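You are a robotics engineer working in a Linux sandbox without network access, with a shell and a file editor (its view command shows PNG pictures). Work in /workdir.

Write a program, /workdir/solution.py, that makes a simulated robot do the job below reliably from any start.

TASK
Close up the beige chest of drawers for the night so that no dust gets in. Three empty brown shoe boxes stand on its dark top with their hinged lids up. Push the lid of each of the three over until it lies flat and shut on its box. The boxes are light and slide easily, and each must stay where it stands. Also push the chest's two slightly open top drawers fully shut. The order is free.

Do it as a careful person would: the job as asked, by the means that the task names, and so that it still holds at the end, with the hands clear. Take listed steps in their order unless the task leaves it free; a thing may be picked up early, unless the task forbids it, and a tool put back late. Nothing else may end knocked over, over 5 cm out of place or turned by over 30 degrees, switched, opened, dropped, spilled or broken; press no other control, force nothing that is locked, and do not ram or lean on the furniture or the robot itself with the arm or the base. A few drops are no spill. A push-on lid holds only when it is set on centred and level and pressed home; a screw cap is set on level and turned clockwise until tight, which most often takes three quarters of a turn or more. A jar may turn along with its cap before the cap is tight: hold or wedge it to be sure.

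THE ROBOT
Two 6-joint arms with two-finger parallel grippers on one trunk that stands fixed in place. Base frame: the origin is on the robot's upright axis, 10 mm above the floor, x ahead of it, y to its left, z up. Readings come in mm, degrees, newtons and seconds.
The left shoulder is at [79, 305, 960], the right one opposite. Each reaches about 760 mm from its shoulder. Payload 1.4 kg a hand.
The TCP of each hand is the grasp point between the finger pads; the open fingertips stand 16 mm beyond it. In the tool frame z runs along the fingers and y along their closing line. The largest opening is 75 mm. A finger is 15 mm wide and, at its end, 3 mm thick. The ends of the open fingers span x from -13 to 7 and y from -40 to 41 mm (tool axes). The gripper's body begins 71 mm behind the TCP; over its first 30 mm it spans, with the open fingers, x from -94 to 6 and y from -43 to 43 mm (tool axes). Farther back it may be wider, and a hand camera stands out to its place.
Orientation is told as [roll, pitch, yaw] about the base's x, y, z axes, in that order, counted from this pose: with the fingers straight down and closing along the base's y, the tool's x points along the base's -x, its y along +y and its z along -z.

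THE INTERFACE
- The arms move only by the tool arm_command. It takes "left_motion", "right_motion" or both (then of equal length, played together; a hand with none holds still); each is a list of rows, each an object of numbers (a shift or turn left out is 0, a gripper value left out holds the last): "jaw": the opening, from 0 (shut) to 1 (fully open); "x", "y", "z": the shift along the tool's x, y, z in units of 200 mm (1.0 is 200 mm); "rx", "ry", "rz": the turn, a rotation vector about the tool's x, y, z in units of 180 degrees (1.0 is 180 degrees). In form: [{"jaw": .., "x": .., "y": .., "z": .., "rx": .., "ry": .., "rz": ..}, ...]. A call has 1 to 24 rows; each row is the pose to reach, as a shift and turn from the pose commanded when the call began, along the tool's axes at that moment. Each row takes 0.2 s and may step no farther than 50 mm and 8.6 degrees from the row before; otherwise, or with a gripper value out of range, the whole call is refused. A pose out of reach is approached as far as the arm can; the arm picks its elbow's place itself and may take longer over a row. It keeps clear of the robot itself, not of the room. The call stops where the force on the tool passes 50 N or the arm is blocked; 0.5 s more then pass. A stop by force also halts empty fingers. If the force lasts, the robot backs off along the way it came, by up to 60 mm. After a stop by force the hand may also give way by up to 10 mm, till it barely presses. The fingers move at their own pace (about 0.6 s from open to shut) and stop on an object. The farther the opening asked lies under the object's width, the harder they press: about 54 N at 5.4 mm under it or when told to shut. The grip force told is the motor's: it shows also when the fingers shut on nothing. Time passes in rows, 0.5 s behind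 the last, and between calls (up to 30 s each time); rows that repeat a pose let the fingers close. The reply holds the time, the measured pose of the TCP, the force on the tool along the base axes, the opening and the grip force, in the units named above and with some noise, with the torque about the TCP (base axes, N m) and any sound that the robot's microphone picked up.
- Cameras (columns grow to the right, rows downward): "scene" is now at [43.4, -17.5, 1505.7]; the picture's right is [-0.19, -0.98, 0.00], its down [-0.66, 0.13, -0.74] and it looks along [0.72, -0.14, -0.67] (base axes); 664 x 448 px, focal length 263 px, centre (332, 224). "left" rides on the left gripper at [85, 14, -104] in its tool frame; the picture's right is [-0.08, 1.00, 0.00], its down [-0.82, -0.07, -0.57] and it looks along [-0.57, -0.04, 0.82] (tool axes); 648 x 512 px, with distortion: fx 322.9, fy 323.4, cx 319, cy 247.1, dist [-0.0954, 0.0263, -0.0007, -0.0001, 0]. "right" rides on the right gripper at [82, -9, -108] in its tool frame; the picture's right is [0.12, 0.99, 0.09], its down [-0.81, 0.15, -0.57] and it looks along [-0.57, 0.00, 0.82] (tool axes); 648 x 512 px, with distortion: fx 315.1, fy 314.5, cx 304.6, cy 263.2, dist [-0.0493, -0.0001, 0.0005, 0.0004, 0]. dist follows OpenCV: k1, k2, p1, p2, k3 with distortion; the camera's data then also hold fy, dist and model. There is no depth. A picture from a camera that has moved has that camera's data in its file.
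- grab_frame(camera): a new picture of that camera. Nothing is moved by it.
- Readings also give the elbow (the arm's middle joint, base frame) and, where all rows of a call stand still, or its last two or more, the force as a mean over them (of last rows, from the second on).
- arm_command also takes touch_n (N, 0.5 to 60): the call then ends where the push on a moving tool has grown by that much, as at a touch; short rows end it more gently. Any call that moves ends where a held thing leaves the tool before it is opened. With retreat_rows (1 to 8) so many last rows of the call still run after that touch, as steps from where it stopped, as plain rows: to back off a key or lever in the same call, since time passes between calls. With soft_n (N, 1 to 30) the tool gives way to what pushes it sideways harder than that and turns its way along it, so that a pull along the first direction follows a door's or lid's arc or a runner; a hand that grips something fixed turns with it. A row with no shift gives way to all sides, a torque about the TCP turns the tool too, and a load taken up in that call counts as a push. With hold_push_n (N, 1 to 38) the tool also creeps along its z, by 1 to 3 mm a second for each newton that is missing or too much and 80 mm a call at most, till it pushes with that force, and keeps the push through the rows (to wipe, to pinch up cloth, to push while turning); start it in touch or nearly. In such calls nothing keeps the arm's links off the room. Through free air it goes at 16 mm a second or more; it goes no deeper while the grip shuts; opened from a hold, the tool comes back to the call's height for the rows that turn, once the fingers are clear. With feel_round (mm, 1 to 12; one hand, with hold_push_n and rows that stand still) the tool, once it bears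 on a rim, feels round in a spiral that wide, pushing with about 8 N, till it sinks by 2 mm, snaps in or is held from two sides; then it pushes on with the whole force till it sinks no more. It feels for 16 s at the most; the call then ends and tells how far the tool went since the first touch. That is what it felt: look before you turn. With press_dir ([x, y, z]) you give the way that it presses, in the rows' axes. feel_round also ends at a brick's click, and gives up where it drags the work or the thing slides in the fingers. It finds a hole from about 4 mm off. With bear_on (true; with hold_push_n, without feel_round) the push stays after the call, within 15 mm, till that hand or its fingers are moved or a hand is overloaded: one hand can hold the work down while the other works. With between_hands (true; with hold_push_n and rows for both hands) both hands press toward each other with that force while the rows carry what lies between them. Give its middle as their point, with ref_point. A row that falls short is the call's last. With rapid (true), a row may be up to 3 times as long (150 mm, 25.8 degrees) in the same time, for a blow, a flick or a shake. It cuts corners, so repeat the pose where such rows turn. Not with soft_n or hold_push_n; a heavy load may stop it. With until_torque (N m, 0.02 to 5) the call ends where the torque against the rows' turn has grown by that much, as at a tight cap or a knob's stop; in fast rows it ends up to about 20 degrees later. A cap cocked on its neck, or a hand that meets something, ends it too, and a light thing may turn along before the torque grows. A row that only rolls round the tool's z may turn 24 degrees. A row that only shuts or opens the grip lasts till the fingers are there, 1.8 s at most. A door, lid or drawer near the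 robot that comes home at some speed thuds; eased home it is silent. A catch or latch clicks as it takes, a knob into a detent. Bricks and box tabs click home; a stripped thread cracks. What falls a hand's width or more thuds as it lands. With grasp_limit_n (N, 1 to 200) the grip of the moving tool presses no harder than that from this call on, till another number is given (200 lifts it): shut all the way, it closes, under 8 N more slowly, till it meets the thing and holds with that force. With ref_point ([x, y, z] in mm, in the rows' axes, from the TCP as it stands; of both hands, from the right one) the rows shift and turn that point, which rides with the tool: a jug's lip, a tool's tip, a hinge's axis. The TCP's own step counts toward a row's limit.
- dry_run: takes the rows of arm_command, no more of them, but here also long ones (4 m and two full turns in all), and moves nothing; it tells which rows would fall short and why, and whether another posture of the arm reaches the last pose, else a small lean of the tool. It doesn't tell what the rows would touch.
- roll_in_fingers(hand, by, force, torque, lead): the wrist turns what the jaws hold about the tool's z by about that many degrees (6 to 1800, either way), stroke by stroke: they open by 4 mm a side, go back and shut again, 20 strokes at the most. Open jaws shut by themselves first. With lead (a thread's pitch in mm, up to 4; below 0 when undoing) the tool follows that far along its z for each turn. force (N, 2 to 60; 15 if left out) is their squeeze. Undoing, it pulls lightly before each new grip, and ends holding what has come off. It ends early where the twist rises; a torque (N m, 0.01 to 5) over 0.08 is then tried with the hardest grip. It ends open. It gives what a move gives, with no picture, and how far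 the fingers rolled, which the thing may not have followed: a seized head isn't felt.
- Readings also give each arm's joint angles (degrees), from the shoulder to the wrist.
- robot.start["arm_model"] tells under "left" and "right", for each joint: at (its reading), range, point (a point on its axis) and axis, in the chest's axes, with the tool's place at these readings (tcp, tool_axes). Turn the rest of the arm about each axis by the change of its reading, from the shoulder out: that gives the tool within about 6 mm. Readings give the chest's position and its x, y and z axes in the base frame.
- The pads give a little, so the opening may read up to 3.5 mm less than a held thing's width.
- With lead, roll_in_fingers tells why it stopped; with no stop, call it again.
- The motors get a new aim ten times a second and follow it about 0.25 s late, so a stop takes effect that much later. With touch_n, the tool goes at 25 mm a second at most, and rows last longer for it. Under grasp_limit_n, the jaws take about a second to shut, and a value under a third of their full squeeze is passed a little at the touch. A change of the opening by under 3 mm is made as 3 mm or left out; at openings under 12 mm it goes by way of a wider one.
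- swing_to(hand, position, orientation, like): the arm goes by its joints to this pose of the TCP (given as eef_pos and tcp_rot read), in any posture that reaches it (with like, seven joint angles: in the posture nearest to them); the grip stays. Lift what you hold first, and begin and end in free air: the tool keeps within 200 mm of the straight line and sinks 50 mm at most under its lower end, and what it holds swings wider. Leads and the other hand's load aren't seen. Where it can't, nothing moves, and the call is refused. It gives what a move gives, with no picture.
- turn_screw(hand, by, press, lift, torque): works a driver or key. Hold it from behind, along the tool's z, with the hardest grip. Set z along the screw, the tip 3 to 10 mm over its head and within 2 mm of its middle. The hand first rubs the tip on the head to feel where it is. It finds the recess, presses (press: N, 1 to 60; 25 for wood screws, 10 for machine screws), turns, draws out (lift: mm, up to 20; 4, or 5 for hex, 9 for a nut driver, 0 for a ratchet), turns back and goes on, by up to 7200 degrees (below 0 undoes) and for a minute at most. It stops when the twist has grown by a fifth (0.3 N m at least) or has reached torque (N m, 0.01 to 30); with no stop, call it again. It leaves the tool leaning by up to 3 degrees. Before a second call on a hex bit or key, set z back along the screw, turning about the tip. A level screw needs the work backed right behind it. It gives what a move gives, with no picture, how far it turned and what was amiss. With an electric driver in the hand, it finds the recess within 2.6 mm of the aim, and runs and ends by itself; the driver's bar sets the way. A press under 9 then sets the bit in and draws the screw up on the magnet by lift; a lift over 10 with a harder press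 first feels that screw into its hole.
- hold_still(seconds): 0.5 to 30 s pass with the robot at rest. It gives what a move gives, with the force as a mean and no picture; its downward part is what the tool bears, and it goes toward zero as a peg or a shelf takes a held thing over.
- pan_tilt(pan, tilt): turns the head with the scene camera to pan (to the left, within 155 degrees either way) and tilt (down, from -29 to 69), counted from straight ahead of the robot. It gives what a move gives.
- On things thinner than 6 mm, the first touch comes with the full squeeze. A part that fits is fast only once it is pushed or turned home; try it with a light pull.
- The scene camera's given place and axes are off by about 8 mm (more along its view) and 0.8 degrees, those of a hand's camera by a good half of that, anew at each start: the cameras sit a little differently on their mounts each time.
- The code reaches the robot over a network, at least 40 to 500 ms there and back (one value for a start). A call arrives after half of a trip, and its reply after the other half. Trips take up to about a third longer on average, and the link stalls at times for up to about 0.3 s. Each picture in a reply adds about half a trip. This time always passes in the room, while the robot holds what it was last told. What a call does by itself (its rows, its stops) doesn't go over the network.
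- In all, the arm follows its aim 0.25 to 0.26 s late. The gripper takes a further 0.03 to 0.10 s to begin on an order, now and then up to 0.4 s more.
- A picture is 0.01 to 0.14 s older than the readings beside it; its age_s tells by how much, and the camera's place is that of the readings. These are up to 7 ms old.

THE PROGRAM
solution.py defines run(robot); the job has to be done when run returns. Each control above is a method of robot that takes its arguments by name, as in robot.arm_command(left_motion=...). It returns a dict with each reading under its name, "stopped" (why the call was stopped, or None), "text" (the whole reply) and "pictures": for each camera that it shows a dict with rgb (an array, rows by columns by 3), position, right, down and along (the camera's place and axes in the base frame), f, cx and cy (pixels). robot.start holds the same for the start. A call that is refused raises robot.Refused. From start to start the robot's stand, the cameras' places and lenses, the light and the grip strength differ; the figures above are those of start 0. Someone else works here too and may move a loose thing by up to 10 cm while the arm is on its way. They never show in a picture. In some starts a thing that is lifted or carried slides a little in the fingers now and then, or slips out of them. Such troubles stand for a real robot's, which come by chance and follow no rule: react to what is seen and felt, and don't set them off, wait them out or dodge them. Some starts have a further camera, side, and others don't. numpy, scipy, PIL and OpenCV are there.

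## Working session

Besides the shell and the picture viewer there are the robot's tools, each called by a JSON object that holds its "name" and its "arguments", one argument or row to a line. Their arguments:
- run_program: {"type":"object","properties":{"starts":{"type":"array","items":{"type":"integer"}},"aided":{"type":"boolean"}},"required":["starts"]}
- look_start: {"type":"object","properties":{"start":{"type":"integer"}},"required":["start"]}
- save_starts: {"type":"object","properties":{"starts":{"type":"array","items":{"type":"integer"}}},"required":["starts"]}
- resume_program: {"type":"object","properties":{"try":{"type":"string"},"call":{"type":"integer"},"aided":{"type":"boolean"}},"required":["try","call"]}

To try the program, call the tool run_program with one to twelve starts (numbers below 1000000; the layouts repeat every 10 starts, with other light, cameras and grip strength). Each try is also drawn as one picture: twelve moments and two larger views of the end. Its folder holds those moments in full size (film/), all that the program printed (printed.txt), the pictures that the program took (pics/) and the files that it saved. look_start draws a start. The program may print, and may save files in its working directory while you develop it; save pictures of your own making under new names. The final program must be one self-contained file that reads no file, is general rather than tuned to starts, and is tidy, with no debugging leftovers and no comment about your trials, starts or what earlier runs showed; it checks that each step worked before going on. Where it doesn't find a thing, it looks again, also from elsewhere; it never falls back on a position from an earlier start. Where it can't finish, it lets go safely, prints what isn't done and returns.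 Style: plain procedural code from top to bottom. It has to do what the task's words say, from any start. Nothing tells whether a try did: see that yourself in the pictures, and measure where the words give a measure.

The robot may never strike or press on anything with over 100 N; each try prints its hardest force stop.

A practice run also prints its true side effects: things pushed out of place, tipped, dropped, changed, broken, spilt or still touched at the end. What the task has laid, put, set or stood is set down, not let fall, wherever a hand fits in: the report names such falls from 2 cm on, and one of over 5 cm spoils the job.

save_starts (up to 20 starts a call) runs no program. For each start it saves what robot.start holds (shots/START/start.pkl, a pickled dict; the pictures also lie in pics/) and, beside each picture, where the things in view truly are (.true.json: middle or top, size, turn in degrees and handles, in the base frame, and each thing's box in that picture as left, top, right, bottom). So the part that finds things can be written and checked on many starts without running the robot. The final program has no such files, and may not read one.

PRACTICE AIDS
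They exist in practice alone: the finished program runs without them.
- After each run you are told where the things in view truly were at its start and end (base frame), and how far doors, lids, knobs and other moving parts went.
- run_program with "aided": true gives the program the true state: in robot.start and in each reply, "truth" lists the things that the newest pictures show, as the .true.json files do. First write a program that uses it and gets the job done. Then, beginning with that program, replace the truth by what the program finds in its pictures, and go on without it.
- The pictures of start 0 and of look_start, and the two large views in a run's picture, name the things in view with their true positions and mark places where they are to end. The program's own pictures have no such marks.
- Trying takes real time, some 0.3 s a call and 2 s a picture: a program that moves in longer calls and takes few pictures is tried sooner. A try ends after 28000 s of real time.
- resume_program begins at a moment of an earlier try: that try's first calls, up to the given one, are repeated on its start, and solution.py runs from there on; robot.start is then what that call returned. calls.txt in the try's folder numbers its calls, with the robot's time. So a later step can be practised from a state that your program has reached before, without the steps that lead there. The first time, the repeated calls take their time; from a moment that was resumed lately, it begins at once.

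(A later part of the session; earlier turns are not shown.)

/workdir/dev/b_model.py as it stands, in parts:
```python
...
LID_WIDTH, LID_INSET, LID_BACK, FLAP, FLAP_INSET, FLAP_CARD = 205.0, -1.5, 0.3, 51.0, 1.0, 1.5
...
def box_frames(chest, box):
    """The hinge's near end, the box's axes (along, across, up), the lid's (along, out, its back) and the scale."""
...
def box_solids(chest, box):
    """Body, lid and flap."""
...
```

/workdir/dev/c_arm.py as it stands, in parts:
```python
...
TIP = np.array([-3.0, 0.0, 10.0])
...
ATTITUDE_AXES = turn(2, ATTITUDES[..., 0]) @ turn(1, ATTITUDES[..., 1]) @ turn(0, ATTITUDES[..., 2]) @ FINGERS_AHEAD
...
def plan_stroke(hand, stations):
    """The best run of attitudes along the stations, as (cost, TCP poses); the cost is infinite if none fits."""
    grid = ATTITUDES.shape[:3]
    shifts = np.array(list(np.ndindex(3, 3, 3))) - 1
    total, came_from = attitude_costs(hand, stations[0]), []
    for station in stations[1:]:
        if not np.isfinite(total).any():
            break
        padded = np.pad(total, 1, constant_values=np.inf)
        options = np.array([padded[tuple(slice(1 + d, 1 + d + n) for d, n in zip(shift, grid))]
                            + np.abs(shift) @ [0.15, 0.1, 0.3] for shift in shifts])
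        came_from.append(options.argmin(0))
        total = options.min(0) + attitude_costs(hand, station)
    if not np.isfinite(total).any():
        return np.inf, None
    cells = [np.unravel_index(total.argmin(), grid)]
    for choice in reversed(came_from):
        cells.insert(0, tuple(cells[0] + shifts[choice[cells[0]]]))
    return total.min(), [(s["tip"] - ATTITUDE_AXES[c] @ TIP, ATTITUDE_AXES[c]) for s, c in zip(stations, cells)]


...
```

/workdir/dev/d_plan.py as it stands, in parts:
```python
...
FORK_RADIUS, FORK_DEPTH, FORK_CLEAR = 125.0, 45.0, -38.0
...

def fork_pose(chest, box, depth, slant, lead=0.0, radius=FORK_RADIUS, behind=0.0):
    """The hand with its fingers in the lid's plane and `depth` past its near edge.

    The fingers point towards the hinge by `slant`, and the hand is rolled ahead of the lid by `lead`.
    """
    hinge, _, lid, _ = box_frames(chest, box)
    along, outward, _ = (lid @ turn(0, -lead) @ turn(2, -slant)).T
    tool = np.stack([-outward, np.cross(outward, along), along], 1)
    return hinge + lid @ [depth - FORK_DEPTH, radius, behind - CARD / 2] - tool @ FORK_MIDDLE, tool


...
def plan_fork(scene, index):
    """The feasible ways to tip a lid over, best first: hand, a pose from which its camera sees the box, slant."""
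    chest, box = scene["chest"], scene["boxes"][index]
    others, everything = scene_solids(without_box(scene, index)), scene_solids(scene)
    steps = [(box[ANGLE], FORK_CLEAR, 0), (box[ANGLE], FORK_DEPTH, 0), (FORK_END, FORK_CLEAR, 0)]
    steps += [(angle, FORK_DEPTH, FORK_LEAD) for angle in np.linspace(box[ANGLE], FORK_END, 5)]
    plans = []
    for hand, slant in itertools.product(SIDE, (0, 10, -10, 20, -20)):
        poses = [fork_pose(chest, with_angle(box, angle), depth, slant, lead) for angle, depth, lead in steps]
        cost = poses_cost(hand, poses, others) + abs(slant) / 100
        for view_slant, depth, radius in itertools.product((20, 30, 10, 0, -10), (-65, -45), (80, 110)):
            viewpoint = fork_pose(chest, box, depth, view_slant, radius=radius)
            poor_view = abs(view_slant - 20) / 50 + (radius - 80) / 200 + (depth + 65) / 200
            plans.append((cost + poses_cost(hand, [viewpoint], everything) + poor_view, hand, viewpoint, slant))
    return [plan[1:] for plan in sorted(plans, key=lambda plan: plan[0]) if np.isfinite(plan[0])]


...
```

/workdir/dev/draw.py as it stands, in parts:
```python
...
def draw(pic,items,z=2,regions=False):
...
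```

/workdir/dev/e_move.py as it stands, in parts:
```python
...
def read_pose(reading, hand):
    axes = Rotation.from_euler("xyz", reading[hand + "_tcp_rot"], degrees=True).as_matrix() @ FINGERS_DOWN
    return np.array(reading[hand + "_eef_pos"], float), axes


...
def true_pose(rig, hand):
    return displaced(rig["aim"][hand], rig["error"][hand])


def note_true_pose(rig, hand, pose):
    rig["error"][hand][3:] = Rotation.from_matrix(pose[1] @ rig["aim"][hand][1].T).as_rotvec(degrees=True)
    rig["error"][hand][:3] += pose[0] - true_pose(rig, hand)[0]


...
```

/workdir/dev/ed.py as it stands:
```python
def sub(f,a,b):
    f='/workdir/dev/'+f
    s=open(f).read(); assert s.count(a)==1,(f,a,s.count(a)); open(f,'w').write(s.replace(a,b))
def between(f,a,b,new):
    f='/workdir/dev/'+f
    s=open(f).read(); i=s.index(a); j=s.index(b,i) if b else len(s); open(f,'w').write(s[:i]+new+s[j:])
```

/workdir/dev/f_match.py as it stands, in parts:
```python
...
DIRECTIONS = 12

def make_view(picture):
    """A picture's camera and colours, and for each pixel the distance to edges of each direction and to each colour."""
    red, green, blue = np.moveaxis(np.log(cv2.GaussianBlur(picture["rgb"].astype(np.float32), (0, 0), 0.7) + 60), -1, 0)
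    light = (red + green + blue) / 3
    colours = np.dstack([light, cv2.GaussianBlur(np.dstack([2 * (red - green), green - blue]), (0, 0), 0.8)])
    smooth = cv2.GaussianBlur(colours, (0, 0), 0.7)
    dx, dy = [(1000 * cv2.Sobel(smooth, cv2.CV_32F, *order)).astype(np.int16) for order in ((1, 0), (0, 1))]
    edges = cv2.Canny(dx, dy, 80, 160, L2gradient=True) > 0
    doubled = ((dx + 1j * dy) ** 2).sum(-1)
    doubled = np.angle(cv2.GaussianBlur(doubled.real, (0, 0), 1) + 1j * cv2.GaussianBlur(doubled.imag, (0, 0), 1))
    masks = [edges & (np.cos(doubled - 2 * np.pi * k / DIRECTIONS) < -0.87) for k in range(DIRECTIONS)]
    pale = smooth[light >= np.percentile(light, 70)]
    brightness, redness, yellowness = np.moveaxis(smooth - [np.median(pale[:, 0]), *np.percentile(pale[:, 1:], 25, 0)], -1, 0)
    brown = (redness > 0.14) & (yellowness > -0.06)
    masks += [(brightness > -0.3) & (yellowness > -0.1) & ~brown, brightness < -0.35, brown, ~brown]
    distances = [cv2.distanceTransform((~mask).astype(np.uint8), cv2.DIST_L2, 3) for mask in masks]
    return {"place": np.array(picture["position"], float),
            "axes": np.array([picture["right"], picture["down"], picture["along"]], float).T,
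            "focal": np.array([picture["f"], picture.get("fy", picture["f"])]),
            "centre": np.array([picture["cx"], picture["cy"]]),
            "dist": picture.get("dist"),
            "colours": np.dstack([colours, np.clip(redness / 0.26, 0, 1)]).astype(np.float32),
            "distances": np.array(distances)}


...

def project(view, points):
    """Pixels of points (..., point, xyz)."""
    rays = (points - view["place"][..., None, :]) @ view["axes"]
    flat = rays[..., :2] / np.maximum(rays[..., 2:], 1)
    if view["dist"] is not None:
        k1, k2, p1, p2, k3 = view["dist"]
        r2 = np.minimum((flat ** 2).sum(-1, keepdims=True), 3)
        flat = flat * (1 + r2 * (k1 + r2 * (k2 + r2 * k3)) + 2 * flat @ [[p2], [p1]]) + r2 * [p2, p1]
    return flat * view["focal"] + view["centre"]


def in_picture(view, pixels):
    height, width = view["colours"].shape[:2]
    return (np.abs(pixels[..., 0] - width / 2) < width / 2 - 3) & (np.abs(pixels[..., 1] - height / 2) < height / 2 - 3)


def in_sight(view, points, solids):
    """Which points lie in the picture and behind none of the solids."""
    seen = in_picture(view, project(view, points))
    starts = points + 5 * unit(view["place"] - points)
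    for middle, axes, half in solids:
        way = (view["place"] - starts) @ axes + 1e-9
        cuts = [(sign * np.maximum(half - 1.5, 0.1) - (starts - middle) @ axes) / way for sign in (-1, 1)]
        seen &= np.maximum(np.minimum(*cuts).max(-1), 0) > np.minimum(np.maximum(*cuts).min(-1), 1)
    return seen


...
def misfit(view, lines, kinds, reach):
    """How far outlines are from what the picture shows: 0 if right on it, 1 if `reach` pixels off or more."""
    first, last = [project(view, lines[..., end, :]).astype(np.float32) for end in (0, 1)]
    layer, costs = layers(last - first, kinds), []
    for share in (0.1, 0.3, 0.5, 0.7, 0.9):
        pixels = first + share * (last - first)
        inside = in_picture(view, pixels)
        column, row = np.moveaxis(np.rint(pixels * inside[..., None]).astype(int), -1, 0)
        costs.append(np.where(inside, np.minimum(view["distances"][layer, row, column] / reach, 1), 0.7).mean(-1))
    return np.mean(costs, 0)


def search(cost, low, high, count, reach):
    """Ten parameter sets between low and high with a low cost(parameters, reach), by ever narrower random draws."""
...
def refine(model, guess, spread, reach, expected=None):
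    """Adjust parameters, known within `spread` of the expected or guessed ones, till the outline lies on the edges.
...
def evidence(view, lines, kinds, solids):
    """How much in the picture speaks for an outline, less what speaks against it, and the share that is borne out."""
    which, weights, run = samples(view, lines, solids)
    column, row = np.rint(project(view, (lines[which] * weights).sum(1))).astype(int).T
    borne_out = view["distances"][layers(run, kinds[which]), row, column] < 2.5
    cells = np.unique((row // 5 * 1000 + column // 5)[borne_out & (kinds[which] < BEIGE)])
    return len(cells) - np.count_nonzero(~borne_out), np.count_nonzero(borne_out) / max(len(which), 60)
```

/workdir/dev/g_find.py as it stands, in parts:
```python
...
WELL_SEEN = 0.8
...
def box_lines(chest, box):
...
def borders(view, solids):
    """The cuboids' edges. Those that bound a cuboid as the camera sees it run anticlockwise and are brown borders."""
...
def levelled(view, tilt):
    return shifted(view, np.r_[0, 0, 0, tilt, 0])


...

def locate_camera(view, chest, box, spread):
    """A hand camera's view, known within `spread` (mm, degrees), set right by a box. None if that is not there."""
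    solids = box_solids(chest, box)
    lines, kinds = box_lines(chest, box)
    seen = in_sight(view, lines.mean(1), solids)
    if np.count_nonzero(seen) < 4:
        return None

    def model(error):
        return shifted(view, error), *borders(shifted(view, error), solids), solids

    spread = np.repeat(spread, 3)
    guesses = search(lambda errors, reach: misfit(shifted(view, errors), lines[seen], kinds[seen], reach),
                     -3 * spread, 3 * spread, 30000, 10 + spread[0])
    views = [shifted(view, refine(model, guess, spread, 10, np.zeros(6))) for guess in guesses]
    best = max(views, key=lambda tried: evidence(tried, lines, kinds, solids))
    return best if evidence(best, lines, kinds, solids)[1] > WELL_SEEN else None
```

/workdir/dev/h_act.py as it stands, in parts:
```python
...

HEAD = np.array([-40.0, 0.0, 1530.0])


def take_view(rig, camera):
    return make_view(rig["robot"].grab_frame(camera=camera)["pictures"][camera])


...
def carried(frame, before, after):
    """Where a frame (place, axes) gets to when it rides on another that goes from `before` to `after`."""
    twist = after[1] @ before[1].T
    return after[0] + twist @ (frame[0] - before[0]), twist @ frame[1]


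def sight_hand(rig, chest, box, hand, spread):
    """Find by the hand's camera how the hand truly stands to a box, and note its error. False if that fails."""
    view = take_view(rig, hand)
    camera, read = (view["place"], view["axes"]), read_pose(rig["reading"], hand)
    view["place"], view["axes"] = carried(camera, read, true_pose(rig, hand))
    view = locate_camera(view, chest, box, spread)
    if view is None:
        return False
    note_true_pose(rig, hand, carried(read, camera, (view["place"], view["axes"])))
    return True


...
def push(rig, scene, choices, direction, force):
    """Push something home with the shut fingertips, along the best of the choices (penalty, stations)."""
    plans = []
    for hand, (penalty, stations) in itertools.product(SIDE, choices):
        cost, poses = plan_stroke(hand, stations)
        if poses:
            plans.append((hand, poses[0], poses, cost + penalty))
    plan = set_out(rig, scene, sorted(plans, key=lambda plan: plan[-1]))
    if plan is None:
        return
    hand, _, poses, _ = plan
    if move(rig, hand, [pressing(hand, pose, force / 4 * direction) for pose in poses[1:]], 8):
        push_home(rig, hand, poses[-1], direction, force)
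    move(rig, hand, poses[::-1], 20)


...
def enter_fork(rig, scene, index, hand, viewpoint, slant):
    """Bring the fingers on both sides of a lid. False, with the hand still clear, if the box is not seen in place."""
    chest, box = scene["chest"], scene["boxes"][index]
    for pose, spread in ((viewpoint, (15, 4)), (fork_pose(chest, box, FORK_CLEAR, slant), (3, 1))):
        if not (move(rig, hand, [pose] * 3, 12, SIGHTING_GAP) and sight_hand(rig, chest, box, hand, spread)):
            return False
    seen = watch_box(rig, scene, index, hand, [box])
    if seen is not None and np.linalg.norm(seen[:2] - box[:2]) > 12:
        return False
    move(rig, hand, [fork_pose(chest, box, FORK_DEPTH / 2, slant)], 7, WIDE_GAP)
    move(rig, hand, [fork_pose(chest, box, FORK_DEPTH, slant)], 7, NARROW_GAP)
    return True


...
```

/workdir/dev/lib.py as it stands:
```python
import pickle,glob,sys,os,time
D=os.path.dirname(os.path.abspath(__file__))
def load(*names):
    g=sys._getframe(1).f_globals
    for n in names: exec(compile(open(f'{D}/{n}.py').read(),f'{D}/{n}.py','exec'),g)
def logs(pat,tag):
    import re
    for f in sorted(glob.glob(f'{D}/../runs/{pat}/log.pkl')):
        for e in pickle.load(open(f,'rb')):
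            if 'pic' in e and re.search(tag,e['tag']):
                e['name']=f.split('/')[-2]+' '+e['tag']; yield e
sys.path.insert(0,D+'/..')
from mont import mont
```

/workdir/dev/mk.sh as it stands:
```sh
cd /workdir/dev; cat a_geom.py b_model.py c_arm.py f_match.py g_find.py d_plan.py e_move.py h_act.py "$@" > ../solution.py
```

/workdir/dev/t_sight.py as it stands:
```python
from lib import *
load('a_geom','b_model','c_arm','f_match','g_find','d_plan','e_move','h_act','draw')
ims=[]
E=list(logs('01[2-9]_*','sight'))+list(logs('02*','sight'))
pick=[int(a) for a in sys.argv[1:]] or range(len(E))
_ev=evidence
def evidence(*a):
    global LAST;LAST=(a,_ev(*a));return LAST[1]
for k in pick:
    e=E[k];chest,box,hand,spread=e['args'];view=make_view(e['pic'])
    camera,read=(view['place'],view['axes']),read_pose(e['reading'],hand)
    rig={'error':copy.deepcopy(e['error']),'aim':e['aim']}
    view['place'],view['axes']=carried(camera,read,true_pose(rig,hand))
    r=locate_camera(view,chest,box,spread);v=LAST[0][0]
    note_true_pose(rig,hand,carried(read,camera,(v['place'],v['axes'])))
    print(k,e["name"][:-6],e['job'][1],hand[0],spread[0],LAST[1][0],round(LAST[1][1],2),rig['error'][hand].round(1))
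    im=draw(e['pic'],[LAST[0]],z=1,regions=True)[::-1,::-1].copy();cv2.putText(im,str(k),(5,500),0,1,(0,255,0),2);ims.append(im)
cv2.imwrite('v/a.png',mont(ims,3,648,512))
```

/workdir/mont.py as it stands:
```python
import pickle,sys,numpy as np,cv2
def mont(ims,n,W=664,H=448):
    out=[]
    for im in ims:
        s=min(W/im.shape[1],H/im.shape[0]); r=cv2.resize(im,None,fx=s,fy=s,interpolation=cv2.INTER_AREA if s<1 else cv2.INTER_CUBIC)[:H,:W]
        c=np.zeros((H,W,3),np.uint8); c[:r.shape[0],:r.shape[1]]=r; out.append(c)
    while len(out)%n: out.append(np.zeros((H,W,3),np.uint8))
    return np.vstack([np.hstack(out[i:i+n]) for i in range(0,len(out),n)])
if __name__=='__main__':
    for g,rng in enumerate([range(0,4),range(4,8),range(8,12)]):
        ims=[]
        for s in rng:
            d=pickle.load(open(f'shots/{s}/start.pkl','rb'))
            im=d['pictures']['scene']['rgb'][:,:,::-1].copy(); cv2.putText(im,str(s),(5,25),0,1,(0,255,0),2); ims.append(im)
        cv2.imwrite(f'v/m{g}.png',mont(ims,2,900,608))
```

View /workdir/v/a.png

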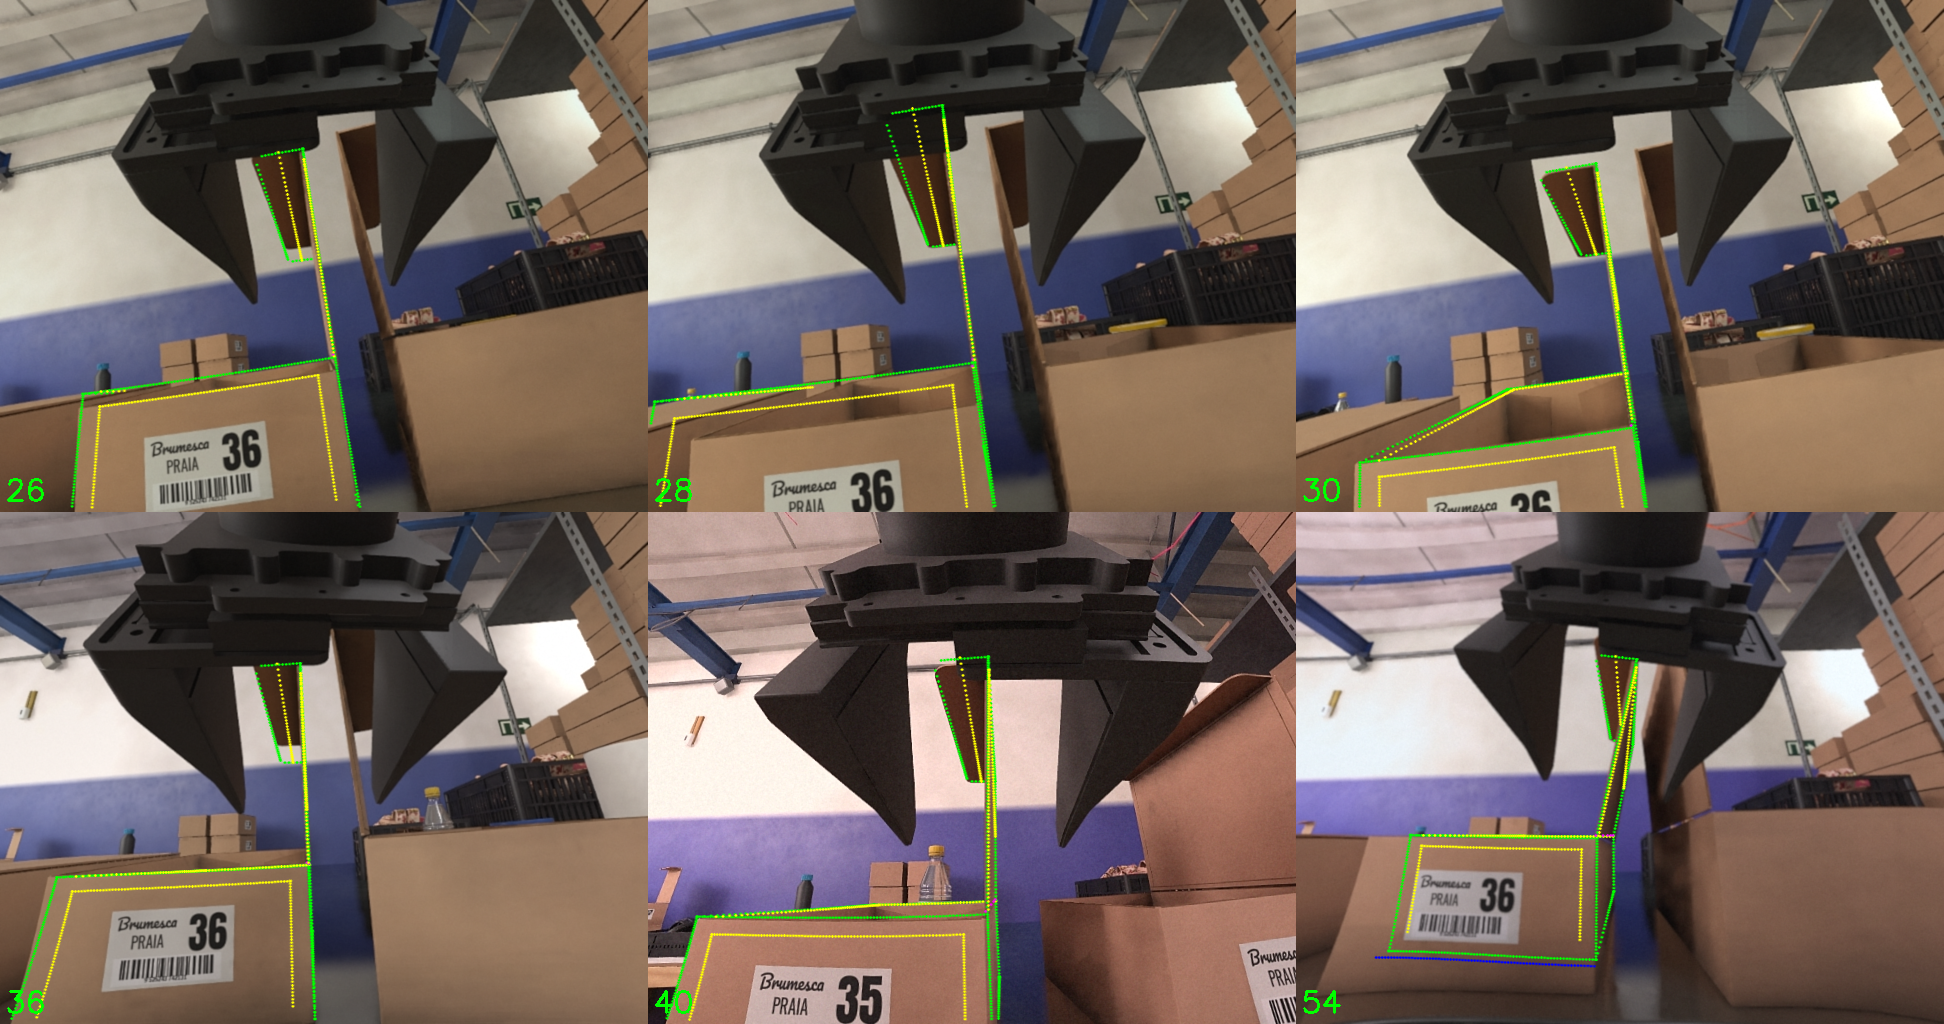

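```bash
cd /workdir; cat > dev/t_mask.py <<'E'
from lib import *
load('a_geom','b_model','c_arm','f_match','g_find','d_plan','e_move','h_act','draw')
E=list(logs('01[2-9]_*','sight'));ims=[]
F=np.array([[7,0,16],[-13,0,16],[7,3,16],[9,27,-45],[6,27,-68],[-45,0,-25],[-70,0,-68],[6,0,-68]])
B=np.array([[x,y,z] for x in(-94,6) for y in(-43,43) for z in(-64,-130)])
for k in (0,2,6,26,40,54):
    e=E[k];hand=e['args'][2];view=make_view(e['pic']);p,R=read_pose(e['reading'],hand)
    im=(255*(e['pic']['rgb'][:,:,::-1]/255)**.6).astype(np.uint8).copy()
    for P in [B]+[(F+[0,33,0])*[1,s,1] for s in(1,-1)]:
        u=project(view,p+P@R.T).astype(np.int32)
        cv2.polylines(im,[cv2.convexHull(u)],True,(0,255,0),1)
        for x in u: cv2.circle(im,tuple(x.tolist()),3,(0,0,255),-1)
    ims.append(im[::-1,::-1]);print((view['place']-p)@R,view['focal'])
cv2.imwrite('v/a.png',mont(ims,3,560,442))
E
python dev/t_mask.py
```

```text
[  86.12   14.08 -104.24] [322.9 323.4]
[  82.64   -9.52 -107.54] [315.1 314.5]
[  86.78    9.34 -105.19] [336.  336.3]
[  85.29    3.29 -107.46] [303.9 303.6]
[  77.29   -4.77 -101.81] [282.2 283.3]
[  83.18  -13.83 -106.57] [262.4 262.1]
```

View /workdir/v/a.png

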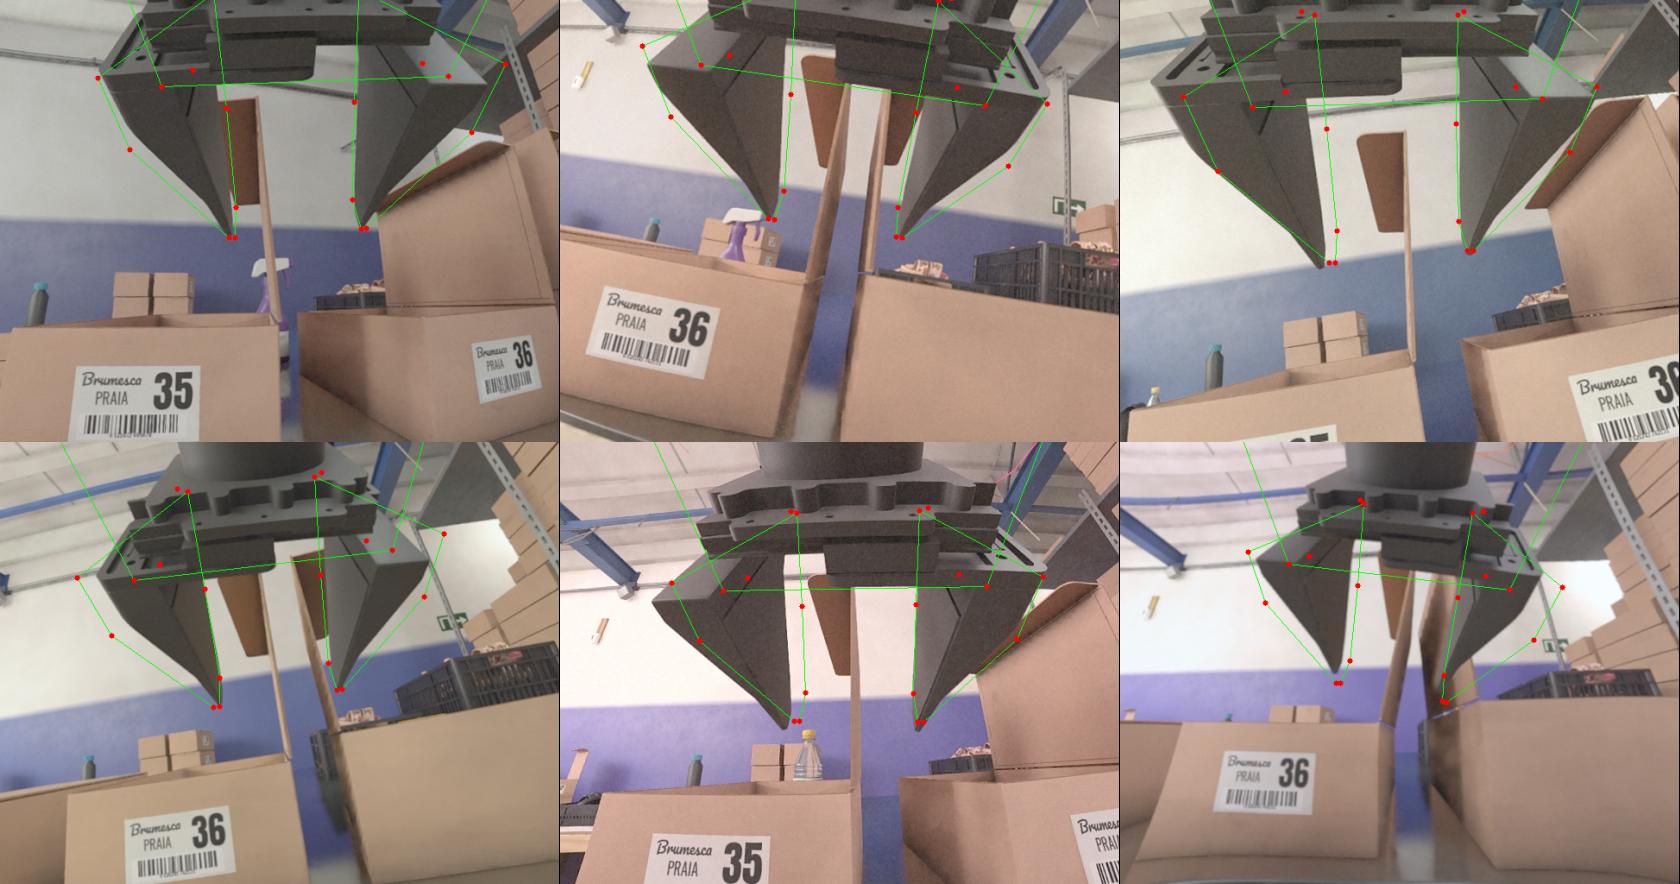

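```bash
cd /workdir/dev; python - <<'E'
from ed import *
between('f_match.py','def make_view','def project','''def edge_masks(smooth, clear):
    """For each direction, the clear pixels on an edge that runs about that way."""
    dx, dy = [(1000 * cv2.Sobel(smooth, cv2.CV_32F, *order)).astype(np.int16) for order in ((1, 0), (0, 1))]
    edges = clear & (cv2.Canny(dx, dy, 80, 160, L2gradient=True) > 0)
    doubled = ((dx + 1j * dy) ** 2).sum(-1)
    doubled = np.angle(cv2.GaussianBlur(doubled.real, (0, 0), 1) + 1j * cv2.GaussianBlur(doubled.imag, (0, 0), 1))
    return [edges & (np.cos(doubled - 2 * np.pi * k / DIRECTIONS) < -0.87) for k in range(DIRECTIONS)]


def make_view(picture, covers=()):
    """A picture's camera and colours, and each pixel's distance to edges of each direction and to each colour.

    `covers` are the corners of convex things before the lens; the pixels behind them are left out.
    """
    view = {"place": np.array(picture["position"], float),
            "axes": np.array([picture["right"], picture["down"], picture["along"]], float).T,
            "focal": np.array([picture["f"], picture.get("fy", picture["f"])]),
            "centre": np.array([picture["cx"], picture["cy"]]),
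            "dist": picture.get("dist")}
    clear = np.pad(np.ones(np.subtract(picture["rgb"].shape[:2], 6), np.uint8), 3)
    for corners in covers:
        cv2.fillConvexPoly(clear, cv2.convexHull(project(view, corners).astype(np.int32)), 0)
    rgb = np.log(cv2.GaussianBlur(picture["rgb"].astype(np.float32), (0, 0), 0.7) + 60)
    red, green, blue = np.moveaxis(rgb, -1, 0)
    light = rgb.mean(-1)
    colours = np.dstack([light, cv2.GaussianBlur(np.dstack([2 * (red - green), green - blue]), (0, 0), 0.8)])
    smooth = cv2.GaussianBlur(colours, (0, 0), 0.7)
    pale = smooth[light >= np.percentile(light, 70)]
    white = [np.median(pale[:, 0]), *np.percentile(pale[:, 1:], 25, 0)]
    brightness, redness, yellowness = np.moveaxis(smooth - white, -1, 0)
    brown = (redness > 0.14) & (yellowness > -0.06)
    beige = (brightness > -0.3) & (yellowness > -0.1) & ~brown
    masks = edge_masks(smooth, clear > 0) + [beige, brightness < -0.35, brown, ~brown]
    return {**view, "clear": clear > 0,
            "colours": np.dstack([colours, np.clip(redness / 0.26, 0, 1)]).astype(np.float32),
            "distances": np.array([cv2.distanceTransform((~mask).astype(np.uint8), cv2.DIST_L2, 3) for mask in masks])}


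def shifted(view, error, pivot):
    """The view with its camera moved by error[:3] (mm) and turned about a pivot by error[3:] (degrees, base axes)."""
    twist = Rotation.from_rotvec(error[..., 3:], degrees=True).as_matrix()
    return {**view, "place": pivot + twist @ (view["place"] - pivot) + error[..., :3], "axes": twist @ view["axes"]}


''')
between('f_match.py','def in_picture','def in_sight','''def cells(view, pixels):
    """The nearest rows and columns within the picture."""
    height, width = view["clear"].shape
    whole = np.rint(pixels).astype(int)
    return np.clip(whole[..., 1], 0, height - 1), np.clip(whole[..., 0], 0, width - 1)


''')
sub('f_match.py','seen = in_picture(view, project(view, points))','seen = view["clear"][cells(view, project(view, points))]')
between('f_match.py','        pixels = first + share','    return np.mean(costs','''        row, column = cells(view, first + share * (last - first))
        off = np.minimum(view["distances"][layer, row, column] / reach, 1)
        costs.append(np.where(view["clear"][row, column], off, 0.7).mean(-1))
''')
sub('f_match.py','''    column, row = np.rint(project(view, (lines[which] * weights).sum(1))).astype(int).T
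''','''    row, column = cells(view, project(view, (lines[which] * weights).sum(1)))
''')
sub('f_match.py','    cells = np.unique(','    spots = np.unique(')
sub('f_match.py','len(cells) -','len(spots) -')
sub('c_arm.py','''    cells = [np.unravel_index(total.argmin(), grid)]
    for choice in reversed(came_from):
        cells.insert(0, tuple(cells[0] + shifts[choice[cells[0]]]))
    return total.min(), [(s["tip"] - ATTITUDE_AXES[c] @ TIP, ATTITUDE_AXES[c]) for s, c in zip(stations, cells)]''','''    chosen = [np.unravel_index(total.argmin(), grid)]
    for choice in reversed(came_from):
        chosen.insert(0, tuple(chosen[0] + shifts[choice[chosen[0]]]))
    return total.min(), [(s["tip"] - ATTITUDE_AXES[c] @ TIP, ATTITUDE_AXES[c]) for s, c in zip(stations, chosen)]''')
sub('g_find.py','np.r_[0, 0, 0, tilt, 0])','np.r_[0, 0, 0, tilt, 0], view["place"])')
between('g_find.py','def locate_camera',None,'''def locate_camera(view, chest, box, spread):
    """A hand camera's view, known within `spread` (mm, degrees), set right by a box. None if that is not there."""
    hinge, _, lid, _ = box_frames(chest, box)
    solids, (lines, kinds) = box_solids(chest, box), box_lines(chest, box)
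    seen = np.any([in_sight(view, spots, solids) for spots in np.linspace(lines[:, 0], lines[:, 1], 5)[1:-1]], 0)
    if np.count_nonzero(seen) < 4:
        return None

    def moved(error):
        return shifted(view, error, hinge + lid @ [50, LID_WIDTH / 2, 0])

    def model(error):
        return moved(error), *borders(moved(error), solids), solids

    spread = np.repeat(spread, 3)
    guesses = search(lambda errors, reach: misfit(moved(errors), lines[seen], kinds[seen], reach),
                     -3 * spread, 3 * spread, 60000, 10 + spread[0])
    views = [moved(refine(model, guess, spread, 10, np.zeros(6))) for guess in guesses]
    best = max(views, key=lambda tried: evidence(tried, lines, kinds, solids))
    return best if evidence(best, lines, kinds, solids)[1] > WELL_SEEN else None


''')
sub('h_act.py','''def take_view(rig, camera):
    return make_view(rig["robot"].grab_frame(camera=camera)["pictures"][camera])''','''def take_view(rig, camera, covers=()):
    return make_view(rig["robot"].grab_frame(camera=camera)["pictures"][camera], covers)''')
sub('h_act.py','''HEAD = np.array([-40.0, 0.0, 1530.0])
''','''HEAD = np.array([-40.0, 0.0, 1530.0])

# Corners, in the tool frame, of what a hand's camera sees of the gripper's body and of one shut finger.
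BODY_CORNERS = np.array(list(itertools.product((-94, 6), (-45, 45), (-62, -110))))
FINGER_CORNERS = np.array([[10, -2, 16], [10, 5, 16], [-13, -2, 16], [9, 27, -45], [6, 27, -68], [-70, -2, -68]])
''')
sub('h_act.py','''    view = take_view(rig, hand)
    camera, read = (view["place"], view["axes"]), read_pose(rig["reading"], hand)
''','''    read, finger = read_pose(rig["reading"], hand), FINGER_CORNERS + [0, rig["gap"][hand] / 2, 0]
    view = take_view(rig, hand, [read[0] + part @ read[1].T for part in (BODY_CORNERS, finger, finger * [1, -1, 1])])
    camera = view["place"], view["axes"]
''')
sub('h_act.py','(viewpoint, (15, 4)), (fork_pose(chest, box, FORK_CLEAR, slant), (3, 1))','(viewpoint, (18, 3.5)), (fork_pose(chest, box, FORK_CLEAR, slant), (5, 1))')
sub('d_plan.py','lead=0.0, radius=FORK_RADIUS, behind=0.0','lead=0.0, behind=0.0')
sub('d_plan.py','[depth - FORK_DEPTH, radius, behind','[depth - FORK_DEPTH, FORK_RADIUS, behind')
between('d_plan.py','        for view_slant, depth, radius','            plans.append','''        for view_slant, depth in itertools.product((20, 30, 10, 0), (-85, -65, -50)):
            viewpoint = fork_pose(chest, box, depth, view_slant)
            poor_view = abs(view_slant - 20) / 25 + (depth + 85) / 200
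''')
sub('t_sight.py',"view=make_view(e['pic'])","read=read_pose(e['reading'],hand);finger=FINGER_CORNERS+[0,33,0];view=make_view(e['pic'],[read[0]+p@read[1].T for p in(BODY_CORNERS,finger,finger*[1,-1,1])]);spread=(18,3.5) if spread[0]>10 else (5,1)")
sub('t_sight.py',"rig={'error':copy.deepcopy(e['error']),","rig={'error':rig['error'] if spread[0]<10 and len(pick)>9 else copy.deepcopy(e['error']) if k not in(28,30) else {hand:np.zeros(6)},")
E
time python t_sight.py
```

```text
0 012_start0 0 l 18 146 0.92 [-9.4 -4.7  5.2  1.3 -0.7 -2.5]
1 012_start0 0 l 5 63 0.88 [-10.5  -4.1  12.3   1.7  -0.9  -2.2]
2 012_start0 1 r 18 178 0.87 [  6.7  -6.8 -35.1  -1.9  -3.   -2.3]
3 012_start0 1 r 5 72 0.86 [  2.4  -6.6 -41.4  -0.   -2.8  -2.3]
4 012_start0 2 r 18 228 0.99 [11.2 -9.6 -2.2 -1.1  3.1 -1.9]
5 012_start0 2 r 5 108 0.94 [ 8.7 -9.4  1.5 -0.9  3.9 -2.1]
6 012_start11 0 l 18 212 0.97 [-6.7  5.7  8.4 -4.5 -1.   2.5]
7 012_start11 0 l 5 61 0.95 [-13.1   2.6  15.7  -4.2  -0.9   0.8]
8 012_start11 1 l 18 180 0.95 [-11.8   5.2   8.5  -4.3  -0.8   0.1]
9 012_start11 1 l 5 79 1.0 [-13.4  -5.1  13.2  -5.    0.1   1.1]
10 012_start11 2 l 18 196 0.94 [-7.3 -8.4  7.  -5.2 -0.8  2.4]
11 012_start11 2 l 5 105 0.97 [-15.6  -5.1  19.1  -6.5   0.8  -0. ]
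12 012_start2 0 l 18 199 0.94 [ 5.2 15.1 -7.4 -0.2  1.7 -0.3]
13 012_start2 0 l 5 126 0.95 [ 6.4 16.3 -3.6  0.6  2.2  0.4]
14 012_start2 1 l 18 231 0.98 [10.3 10.9 -9.5  4.6  1.9 -1.1]
15 012_start2 1 l 5 79 0.98 [ 9.6  7.7 -2.7  4.8  2.1  0.3]
16 012_start2 2 l 18 240 0.93 [13.9 10.9 -8.7  4.3  1.8 -1. ]
17 012_start2 2 l 5 108 0.94 [ 8.3  7.8 -5.2  3.1  1.6  0.1]
18 013_start0 0 l 18 111 0.89 [-6.8 -3.4  4.6  1.2 -0.6 -2.3]
19 013_start0 0 l 5 65 0.93 [-10.9  -4.3  11.3   1.7  -1.1  -2.4]
20 013_start0 1 r 18 167 0.86 [  8.3  -7.5 -31.9  -1.9  -1.3  -1.8]
21 013_start0 1 r 5 168 0.94 [ 7.1 -7.5  0.3 -0.8  3.9 -1.7]
22 013_start0 2 r 18 202 0.99 [ 9.8 -7.3 -2.1 -1.4  3.5 -1.8]
23 013_start0 2 r 5 105 0.93 [  7.2 -10.2   0.8  -1.1   3.9  -1.6]
24 013_start3 0 l 18 189 0.98 [13.8  5.9  5.2  0.1 -0.3  1. ]
25 013_start3 0 l 5 86 1.0 [-4.3  7.2  7.7  0.9  0.   0.9]
26 013_start3 1 l 18 110 0.91 [ 36.8   7.2 -22.2   0.2  -4.6   0.8]
27 013_start3 1 l 5 33 0.82 [ 33.5   3.3 -19.4   0.5  -5.1   0.4]
28 013_start3 1 l 18 75 0.86 [-18.3   4.1 -59.8  -0.2  -9.5   1.5]
29 013_start3 1 l 5 95 0.91 [-32.4   6.9 -28.2   0.9  -3.3  -0. ]
30 013_start3 1 l 18 187 0.96 [-4.3  6.2  3.8  0.4 -0.2  0.4]
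31 013_start3 1 l 5 84 0.99 [-5.7  6.   8.  -0.2  0.4  0.5]
32 013_start3 2 l 18 139 0.92 [-2.6  4.   0.3 -0.2 -0.6  0.7]
33 013_start3 2 l 5 112 1.0 [-8.6  7.4  4.9 -1.4  0.   0.9]
34 013_start4 0 l 18 194 0.99 [ 4.9 -3.8  5.6 -1.3 -1.7 -0.4]
35 013_start4 0 l 5 95 0.99 [-3.9 -4.  14.7 -0.1 -1.8 -1. ]
36 013_start4 1 l 18 60 0.82 [ -6.   -6.8 -16.1  -1.4  -2.9  -0.3]
37 013_start4 1 l 5 103 0.96 [-10.7 -12.   -6.4  -1.1  -2.9  -1.4]
38 013_start4 2 l 18 189 0.92 [  1.4 -10.7   3.1  -1.8  -0.8  -0.7]
39 013_start4 2 l 5 122 0.99 [-9.3 -4.  11.9 -2.8 -1.3 -1.2]
40 013_start7 0 r 18 96 0.84 [14.5 -8.1 -6.3  1.   0.1 -0.4]
41 013_start7 0 r 5 72 0.94 [13.1 -7.3  2.6  0.8  0.7  0.5]
42 013_start7 1 r 18 138 0.9 [  3.6 -13.1 -32.5   4.6  -2.5  -1.3]
43 013_start7 1 r 5 70 0.93 [ 11.1 -11.3   1.3   3.2   0.8   0.2]
44 013_start7 2 r 18 180 0.97 [15.8 -9.7 -7.6  4.4  0.4 -2.8]
45 013_start7 2 r 5 70 0.99 [  6.  -18.5   4.1   4.2   1.1   0.8]
46 013_start8 0 l 18 189 0.98 [-3.9  9.1 -8.7 -0.1 -4.4 -1.4]
47 013_start8 0 l 5 133 0.97 [-13.   11.7  -5.2   0.   -4.9  -0.9]
48 013_start8 1 l 18 168 0.96 [ -2.6   1.  -13.4  -2.4  -3.8  -1.3]
49 013_start8 1 l 5 119 0.97 [ -7.9  -1.6 -10.2  -0.7  -2.7  -0.8]
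50 013_start8 2 r 18 165 0.98 [ 20.   11.7 -17.6  -3.7   4.5  -0.7]
51 013_start8 2 r 5 84 0.99 [ 12.7  13.7 -14.1  -3.1   3.2  -1. ]
52 013_start9 0 l 18 214 0.97 [ 3.2  6.7 -4.8 -2.2 -2.9  0.4]
53 013_start9 0 l 5 127 0.95 [-4.5  8.1 -6.  -2.3 -2.9  0.2]
54 013_start9 1 r 18 -6 0.69 [  0.3  -4.  -22.5  -1.5   2.7   0.4]
55 013_start9 1 l 18 120 0.9 [  7.4   4.9 -19.2  -3.8  -3.2  -0.2]
56 013_start9 1 l 5 80 0.97 [-4.4  4.7  5.3 -3.4 -0.7  0.7]
57 013_start9 2 r 18 180 0.99 [ 20.7  -1.2 -19.3  -1.3   2.8  -0. ]
58 013_start9 2 r 5 75 0.99 [ 17.2  -0.6 -21.6  -1.6   2.    0.9]
real	1m5.943s
user	1m6.013s
sys	0m0.248s
```

```bash
cd /workdir/dev; cat > t_s2.py <<'E'
from lib import *
load('a_geom','b_model','c_arm','f_match','g_find','d_plan','e_move','h_act','draw')
np.set_printoptions(precision=1)
E=list(logs('01[2-9]_*','sight'))
ims=[]
for k in map(int,sys.argv[1:]):
    e=E[k];chest,box,hand,_=e['args'];read=read_pose(e['reading'],hand);finger=FINGER_CORNERS+[0,33,0]
    view=make_view(e['pic'],[read[0]+p@read[1].T for p in(BODY_CORNERS,finger,finger*[1,-1,1])])
    camera=(view['place'],view['axes'])
    rig={'error':copy.deepcopy(e['error']) if k not in(28,30) else {hand:np.zeros(6)},'aim':e['aim']}
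    view['place'],view['axes']=carried(camera,read,true_pose(rig,hand))
    def err(v):
        note_true_pose(rig,hand,carried(read,camera,(v['place'],v['axes'])));return rig['error'][hand].copy()
    hinge,_,lid,_=box_frames(chest,box);solids,(lines,kinds)=box_solids(chest,box),box_lines(chest,box)
    seen=np.any([in_sight(view,s,solids) for s in np.linspace(lines[:,0],lines[:,1],5)[1:-1]],0)
    moved=lambda p:shifted(view,p,hinge+lid@[50,LID_WIDTH/2,0]);sp=np.repeat((18,3.5),3)
    G=search(lambda p,r:misfit(moved(p),lines[seen],kinds[seen],r),-3*sp,3*sp,60000,28)
    ev=lambda p:evidence(moved(p),lines,kinds,solids)
    mb=lambda p:(moved(p),*borders(moved(p),solids),solids);ml=lambda p:(moved(p),lines,kinds,solids)
    print(k,e['name'])
    for nm,P in(('raw',G),('bord',[refine(mb,g,sp,10,np.zeros(6)) for g in G]),('line',[refine(ml,g,sp,10,np.zeros(6)) for g in G])):
        b=max(P,key=ev);print('  ',nm,[ev(p)[0] for p in P],err(moved(b)),'mis',[round(float(misfit(moved(b),lines[seen],kinds[seen],r)),2) for r in(28,6)])
    ims.append(draw(e['pic'],[ml(b)],z=1)[::-1,::-1])
    im=e['pic']['rgb'][:,:,::-1]//2;im[view['distances'][:12].min(0)==0]=255;im[...,2]+=(100*((view['distances'][14]==0)&(im[...,2]<150))).astype(np.uint8);ims.append(im[::-1,::-1])
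cv2.imwrite('v/a.png',mont(ims,4,486,384))
E
python t_s2.py 2 26 28 36 42 54
```

```text
2 012_start0 sight
   raw [np.int64(130), np.int64(166), np.int64(93), np.int64(-78), np.int64(18), np.int64(69), np.int64(0), np.int64(22), np.int64(-19), np.int64(2)] [-1.8 -6.3  3.1 -2.   3.3 -2.3] mis [0.14, 0.25]
   bord [np.int64(30), np.int64(160), np.int64(165), np.int64(178), np.int64(104), np.int64(32), np.int64(95), np.int64(162), np.int64(-22), np.int64(161)] [  6.7  -6.8 -35.1  -1.9  -3.   -2.3] mis [0.2, 0.34]
   line [np.int64(224), np.int64(275), np.int64(281), np.int64(-103), np.int64(-82), np.int64(67), np.int64(34), np.int64(152), np.int64(-9), np.int64(80)] [  8.9 -11.    1.5  -2.    3.2  -1.7] mis [0.17, 0.27]
26 013_start3 sight
   raw [np.int64(211), np.int64(217), np.int64(165), np.int64(197), np.int64(210), np.int64(160), np.int64(212), np.int64(125), np.int64(159), np.int64(144)] [-4.9  9.5  6.5  0.3  0.1  0.4] mis [0.06, 0.11]
   bord [np.int64(108), np.int64(104), np.int64(108), np.int64(112), np.int64(100), np.int64(125), np.int64(110), np.int64(50), np.int64(114), np.int64(113)] [ 40.6   7.1 -22.8   0.2  -4.8   0.8] mis [0.17, 0.27]
   line [np.int64(212), np.int64(212), np.int64(212), np.int64(212), np.int64(212), np.int64(150), np.int64(212), np.int64(212), np.int64(193), np.int64(195)] [-3.5  9.   3.8  0.4 -0.2  0.5] mis [0.06, 0.11]
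28 013_start3 sight
   raw [np.int64(33), np.int64(60), np.int64(170), np.int64(66), np.int64(55), np.int64(57), np.int64(49), np.int64(43), np.int64(39), np.int64(51)] [-9.4  8.1  7.3  0.2  0.5  0.4] mis [0.11, 0.18]
   bord [np.int64(6), np.int64(72), np.int64(54), np.int64(22), np.int64(75), np.int64(48), np.int64(69), np.int64(71), np.int64(71), np.int64(62)] [-18.3   4.1 -59.8  -0.2  -9.5   1.5] mis [0.15, 0.31]
   line [np.int64(14), np.int64(47), np.int64(213), np.int64(47), np.int64(48), np.int64(49), np.int64(47), np.int64(13), np.int64(57), np.int64(59)] [ 0.2  5.4  1.8 -0.1 -0.3  1.2] mis [0.12, 0.21]
36 013_start4 sight
   raw [np.int64(168), np.int64(225), np.int64(149), np.int64(148), np.int64(217), np.int64(216), np.int64(188), np.int64(203), np.int64(185), np.int64(182)] [  3.4 -12.8   4.9  -0.8  -1.    0.6] mis [0.04, 0.1]
   bord [np.int64(59), np.int64(45), np.int64(59), np.int64(60), np.int64(57), np.int64(60), np.int64(59), np.int64(58), np.int64(60), np.int64(59)] [ -6.   -6.8 -16.1  -1.4  -2.9  -0.3] mis [0.08, 0.23]
   line [np.int64(218), np.int64(245), np.int64(219), np.int64(218), np.int64(218), np.int64(219), np.int64(220), np.int64(211), np.int64(217), np.int64(215)] [  4.6 -14.8   4.9  -1.3  -1.    1.2] mis [0.06, 0.16]
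42 013_start7 sight
   raw [np.int64(151), np.int64(53), np.int64(51), np.int64(56), np.int64(100), np.int64(66), np.int64(116), np.int64(56), np.int64(70), np.int64(52)] [10.6 -6.6 -6.8  5.1  1.4 -2.4] mis [0.11, 0.18]
   bord [np.int64(101), np.int64(102), np.int64(102), np.int64(105), np.int64(116), np.int64(103), np.int64(103), np.int64(98), np.int64(119), np.int64(103)] [ 24.6 -10.6 -26.    4.6  -0.9  -1.5] mis [0.19, 0.29]
   line [np.int64(185), np.int64(48), np.int64(46), np.int64(46), np.int64(92), np.int64(57), np.int64(121), np.int64(46), np.int64(187), np.int64(46)] [16.  -4.7 -5.4  4.6  1.5 -2.3] mis [0.13, 0.2]
54 013_start9 sight
   raw [np.int64(-57), np.int64(-37), np.int64(18), np.int64(-67), np.int64(-102), np.int64(-79), np.int64(60), np.int64(77), np.int64(-68), np.int64(-60)] [-45.4 -15.4 -16.4  -2.5   3.7   1.4] mis [0.07, 0.22]
   bord [np.int64(-15), np.int64(-83), np.int64(-8), np.int64(-8), np.int64(-78), np.int64(-14), np.int64(-11), np.int64(-7), np.int64(-15), np.int64(-6)] [  0.3  -4.  -22.5  -1.5   2.7   0.4] mis [0.12, 0.26]
   line [np.int64(-14), np.int64(-19), np.int64(-3), np.int64(-44), np.int64(-11), np.int64(-15), np.int64(73), np.int64(73), np.int64(-13), np.int64(-111)] [-39.4 -15.6 -11.7  -2.5   4.9   1.6] mis [0.08, 0.24]
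```

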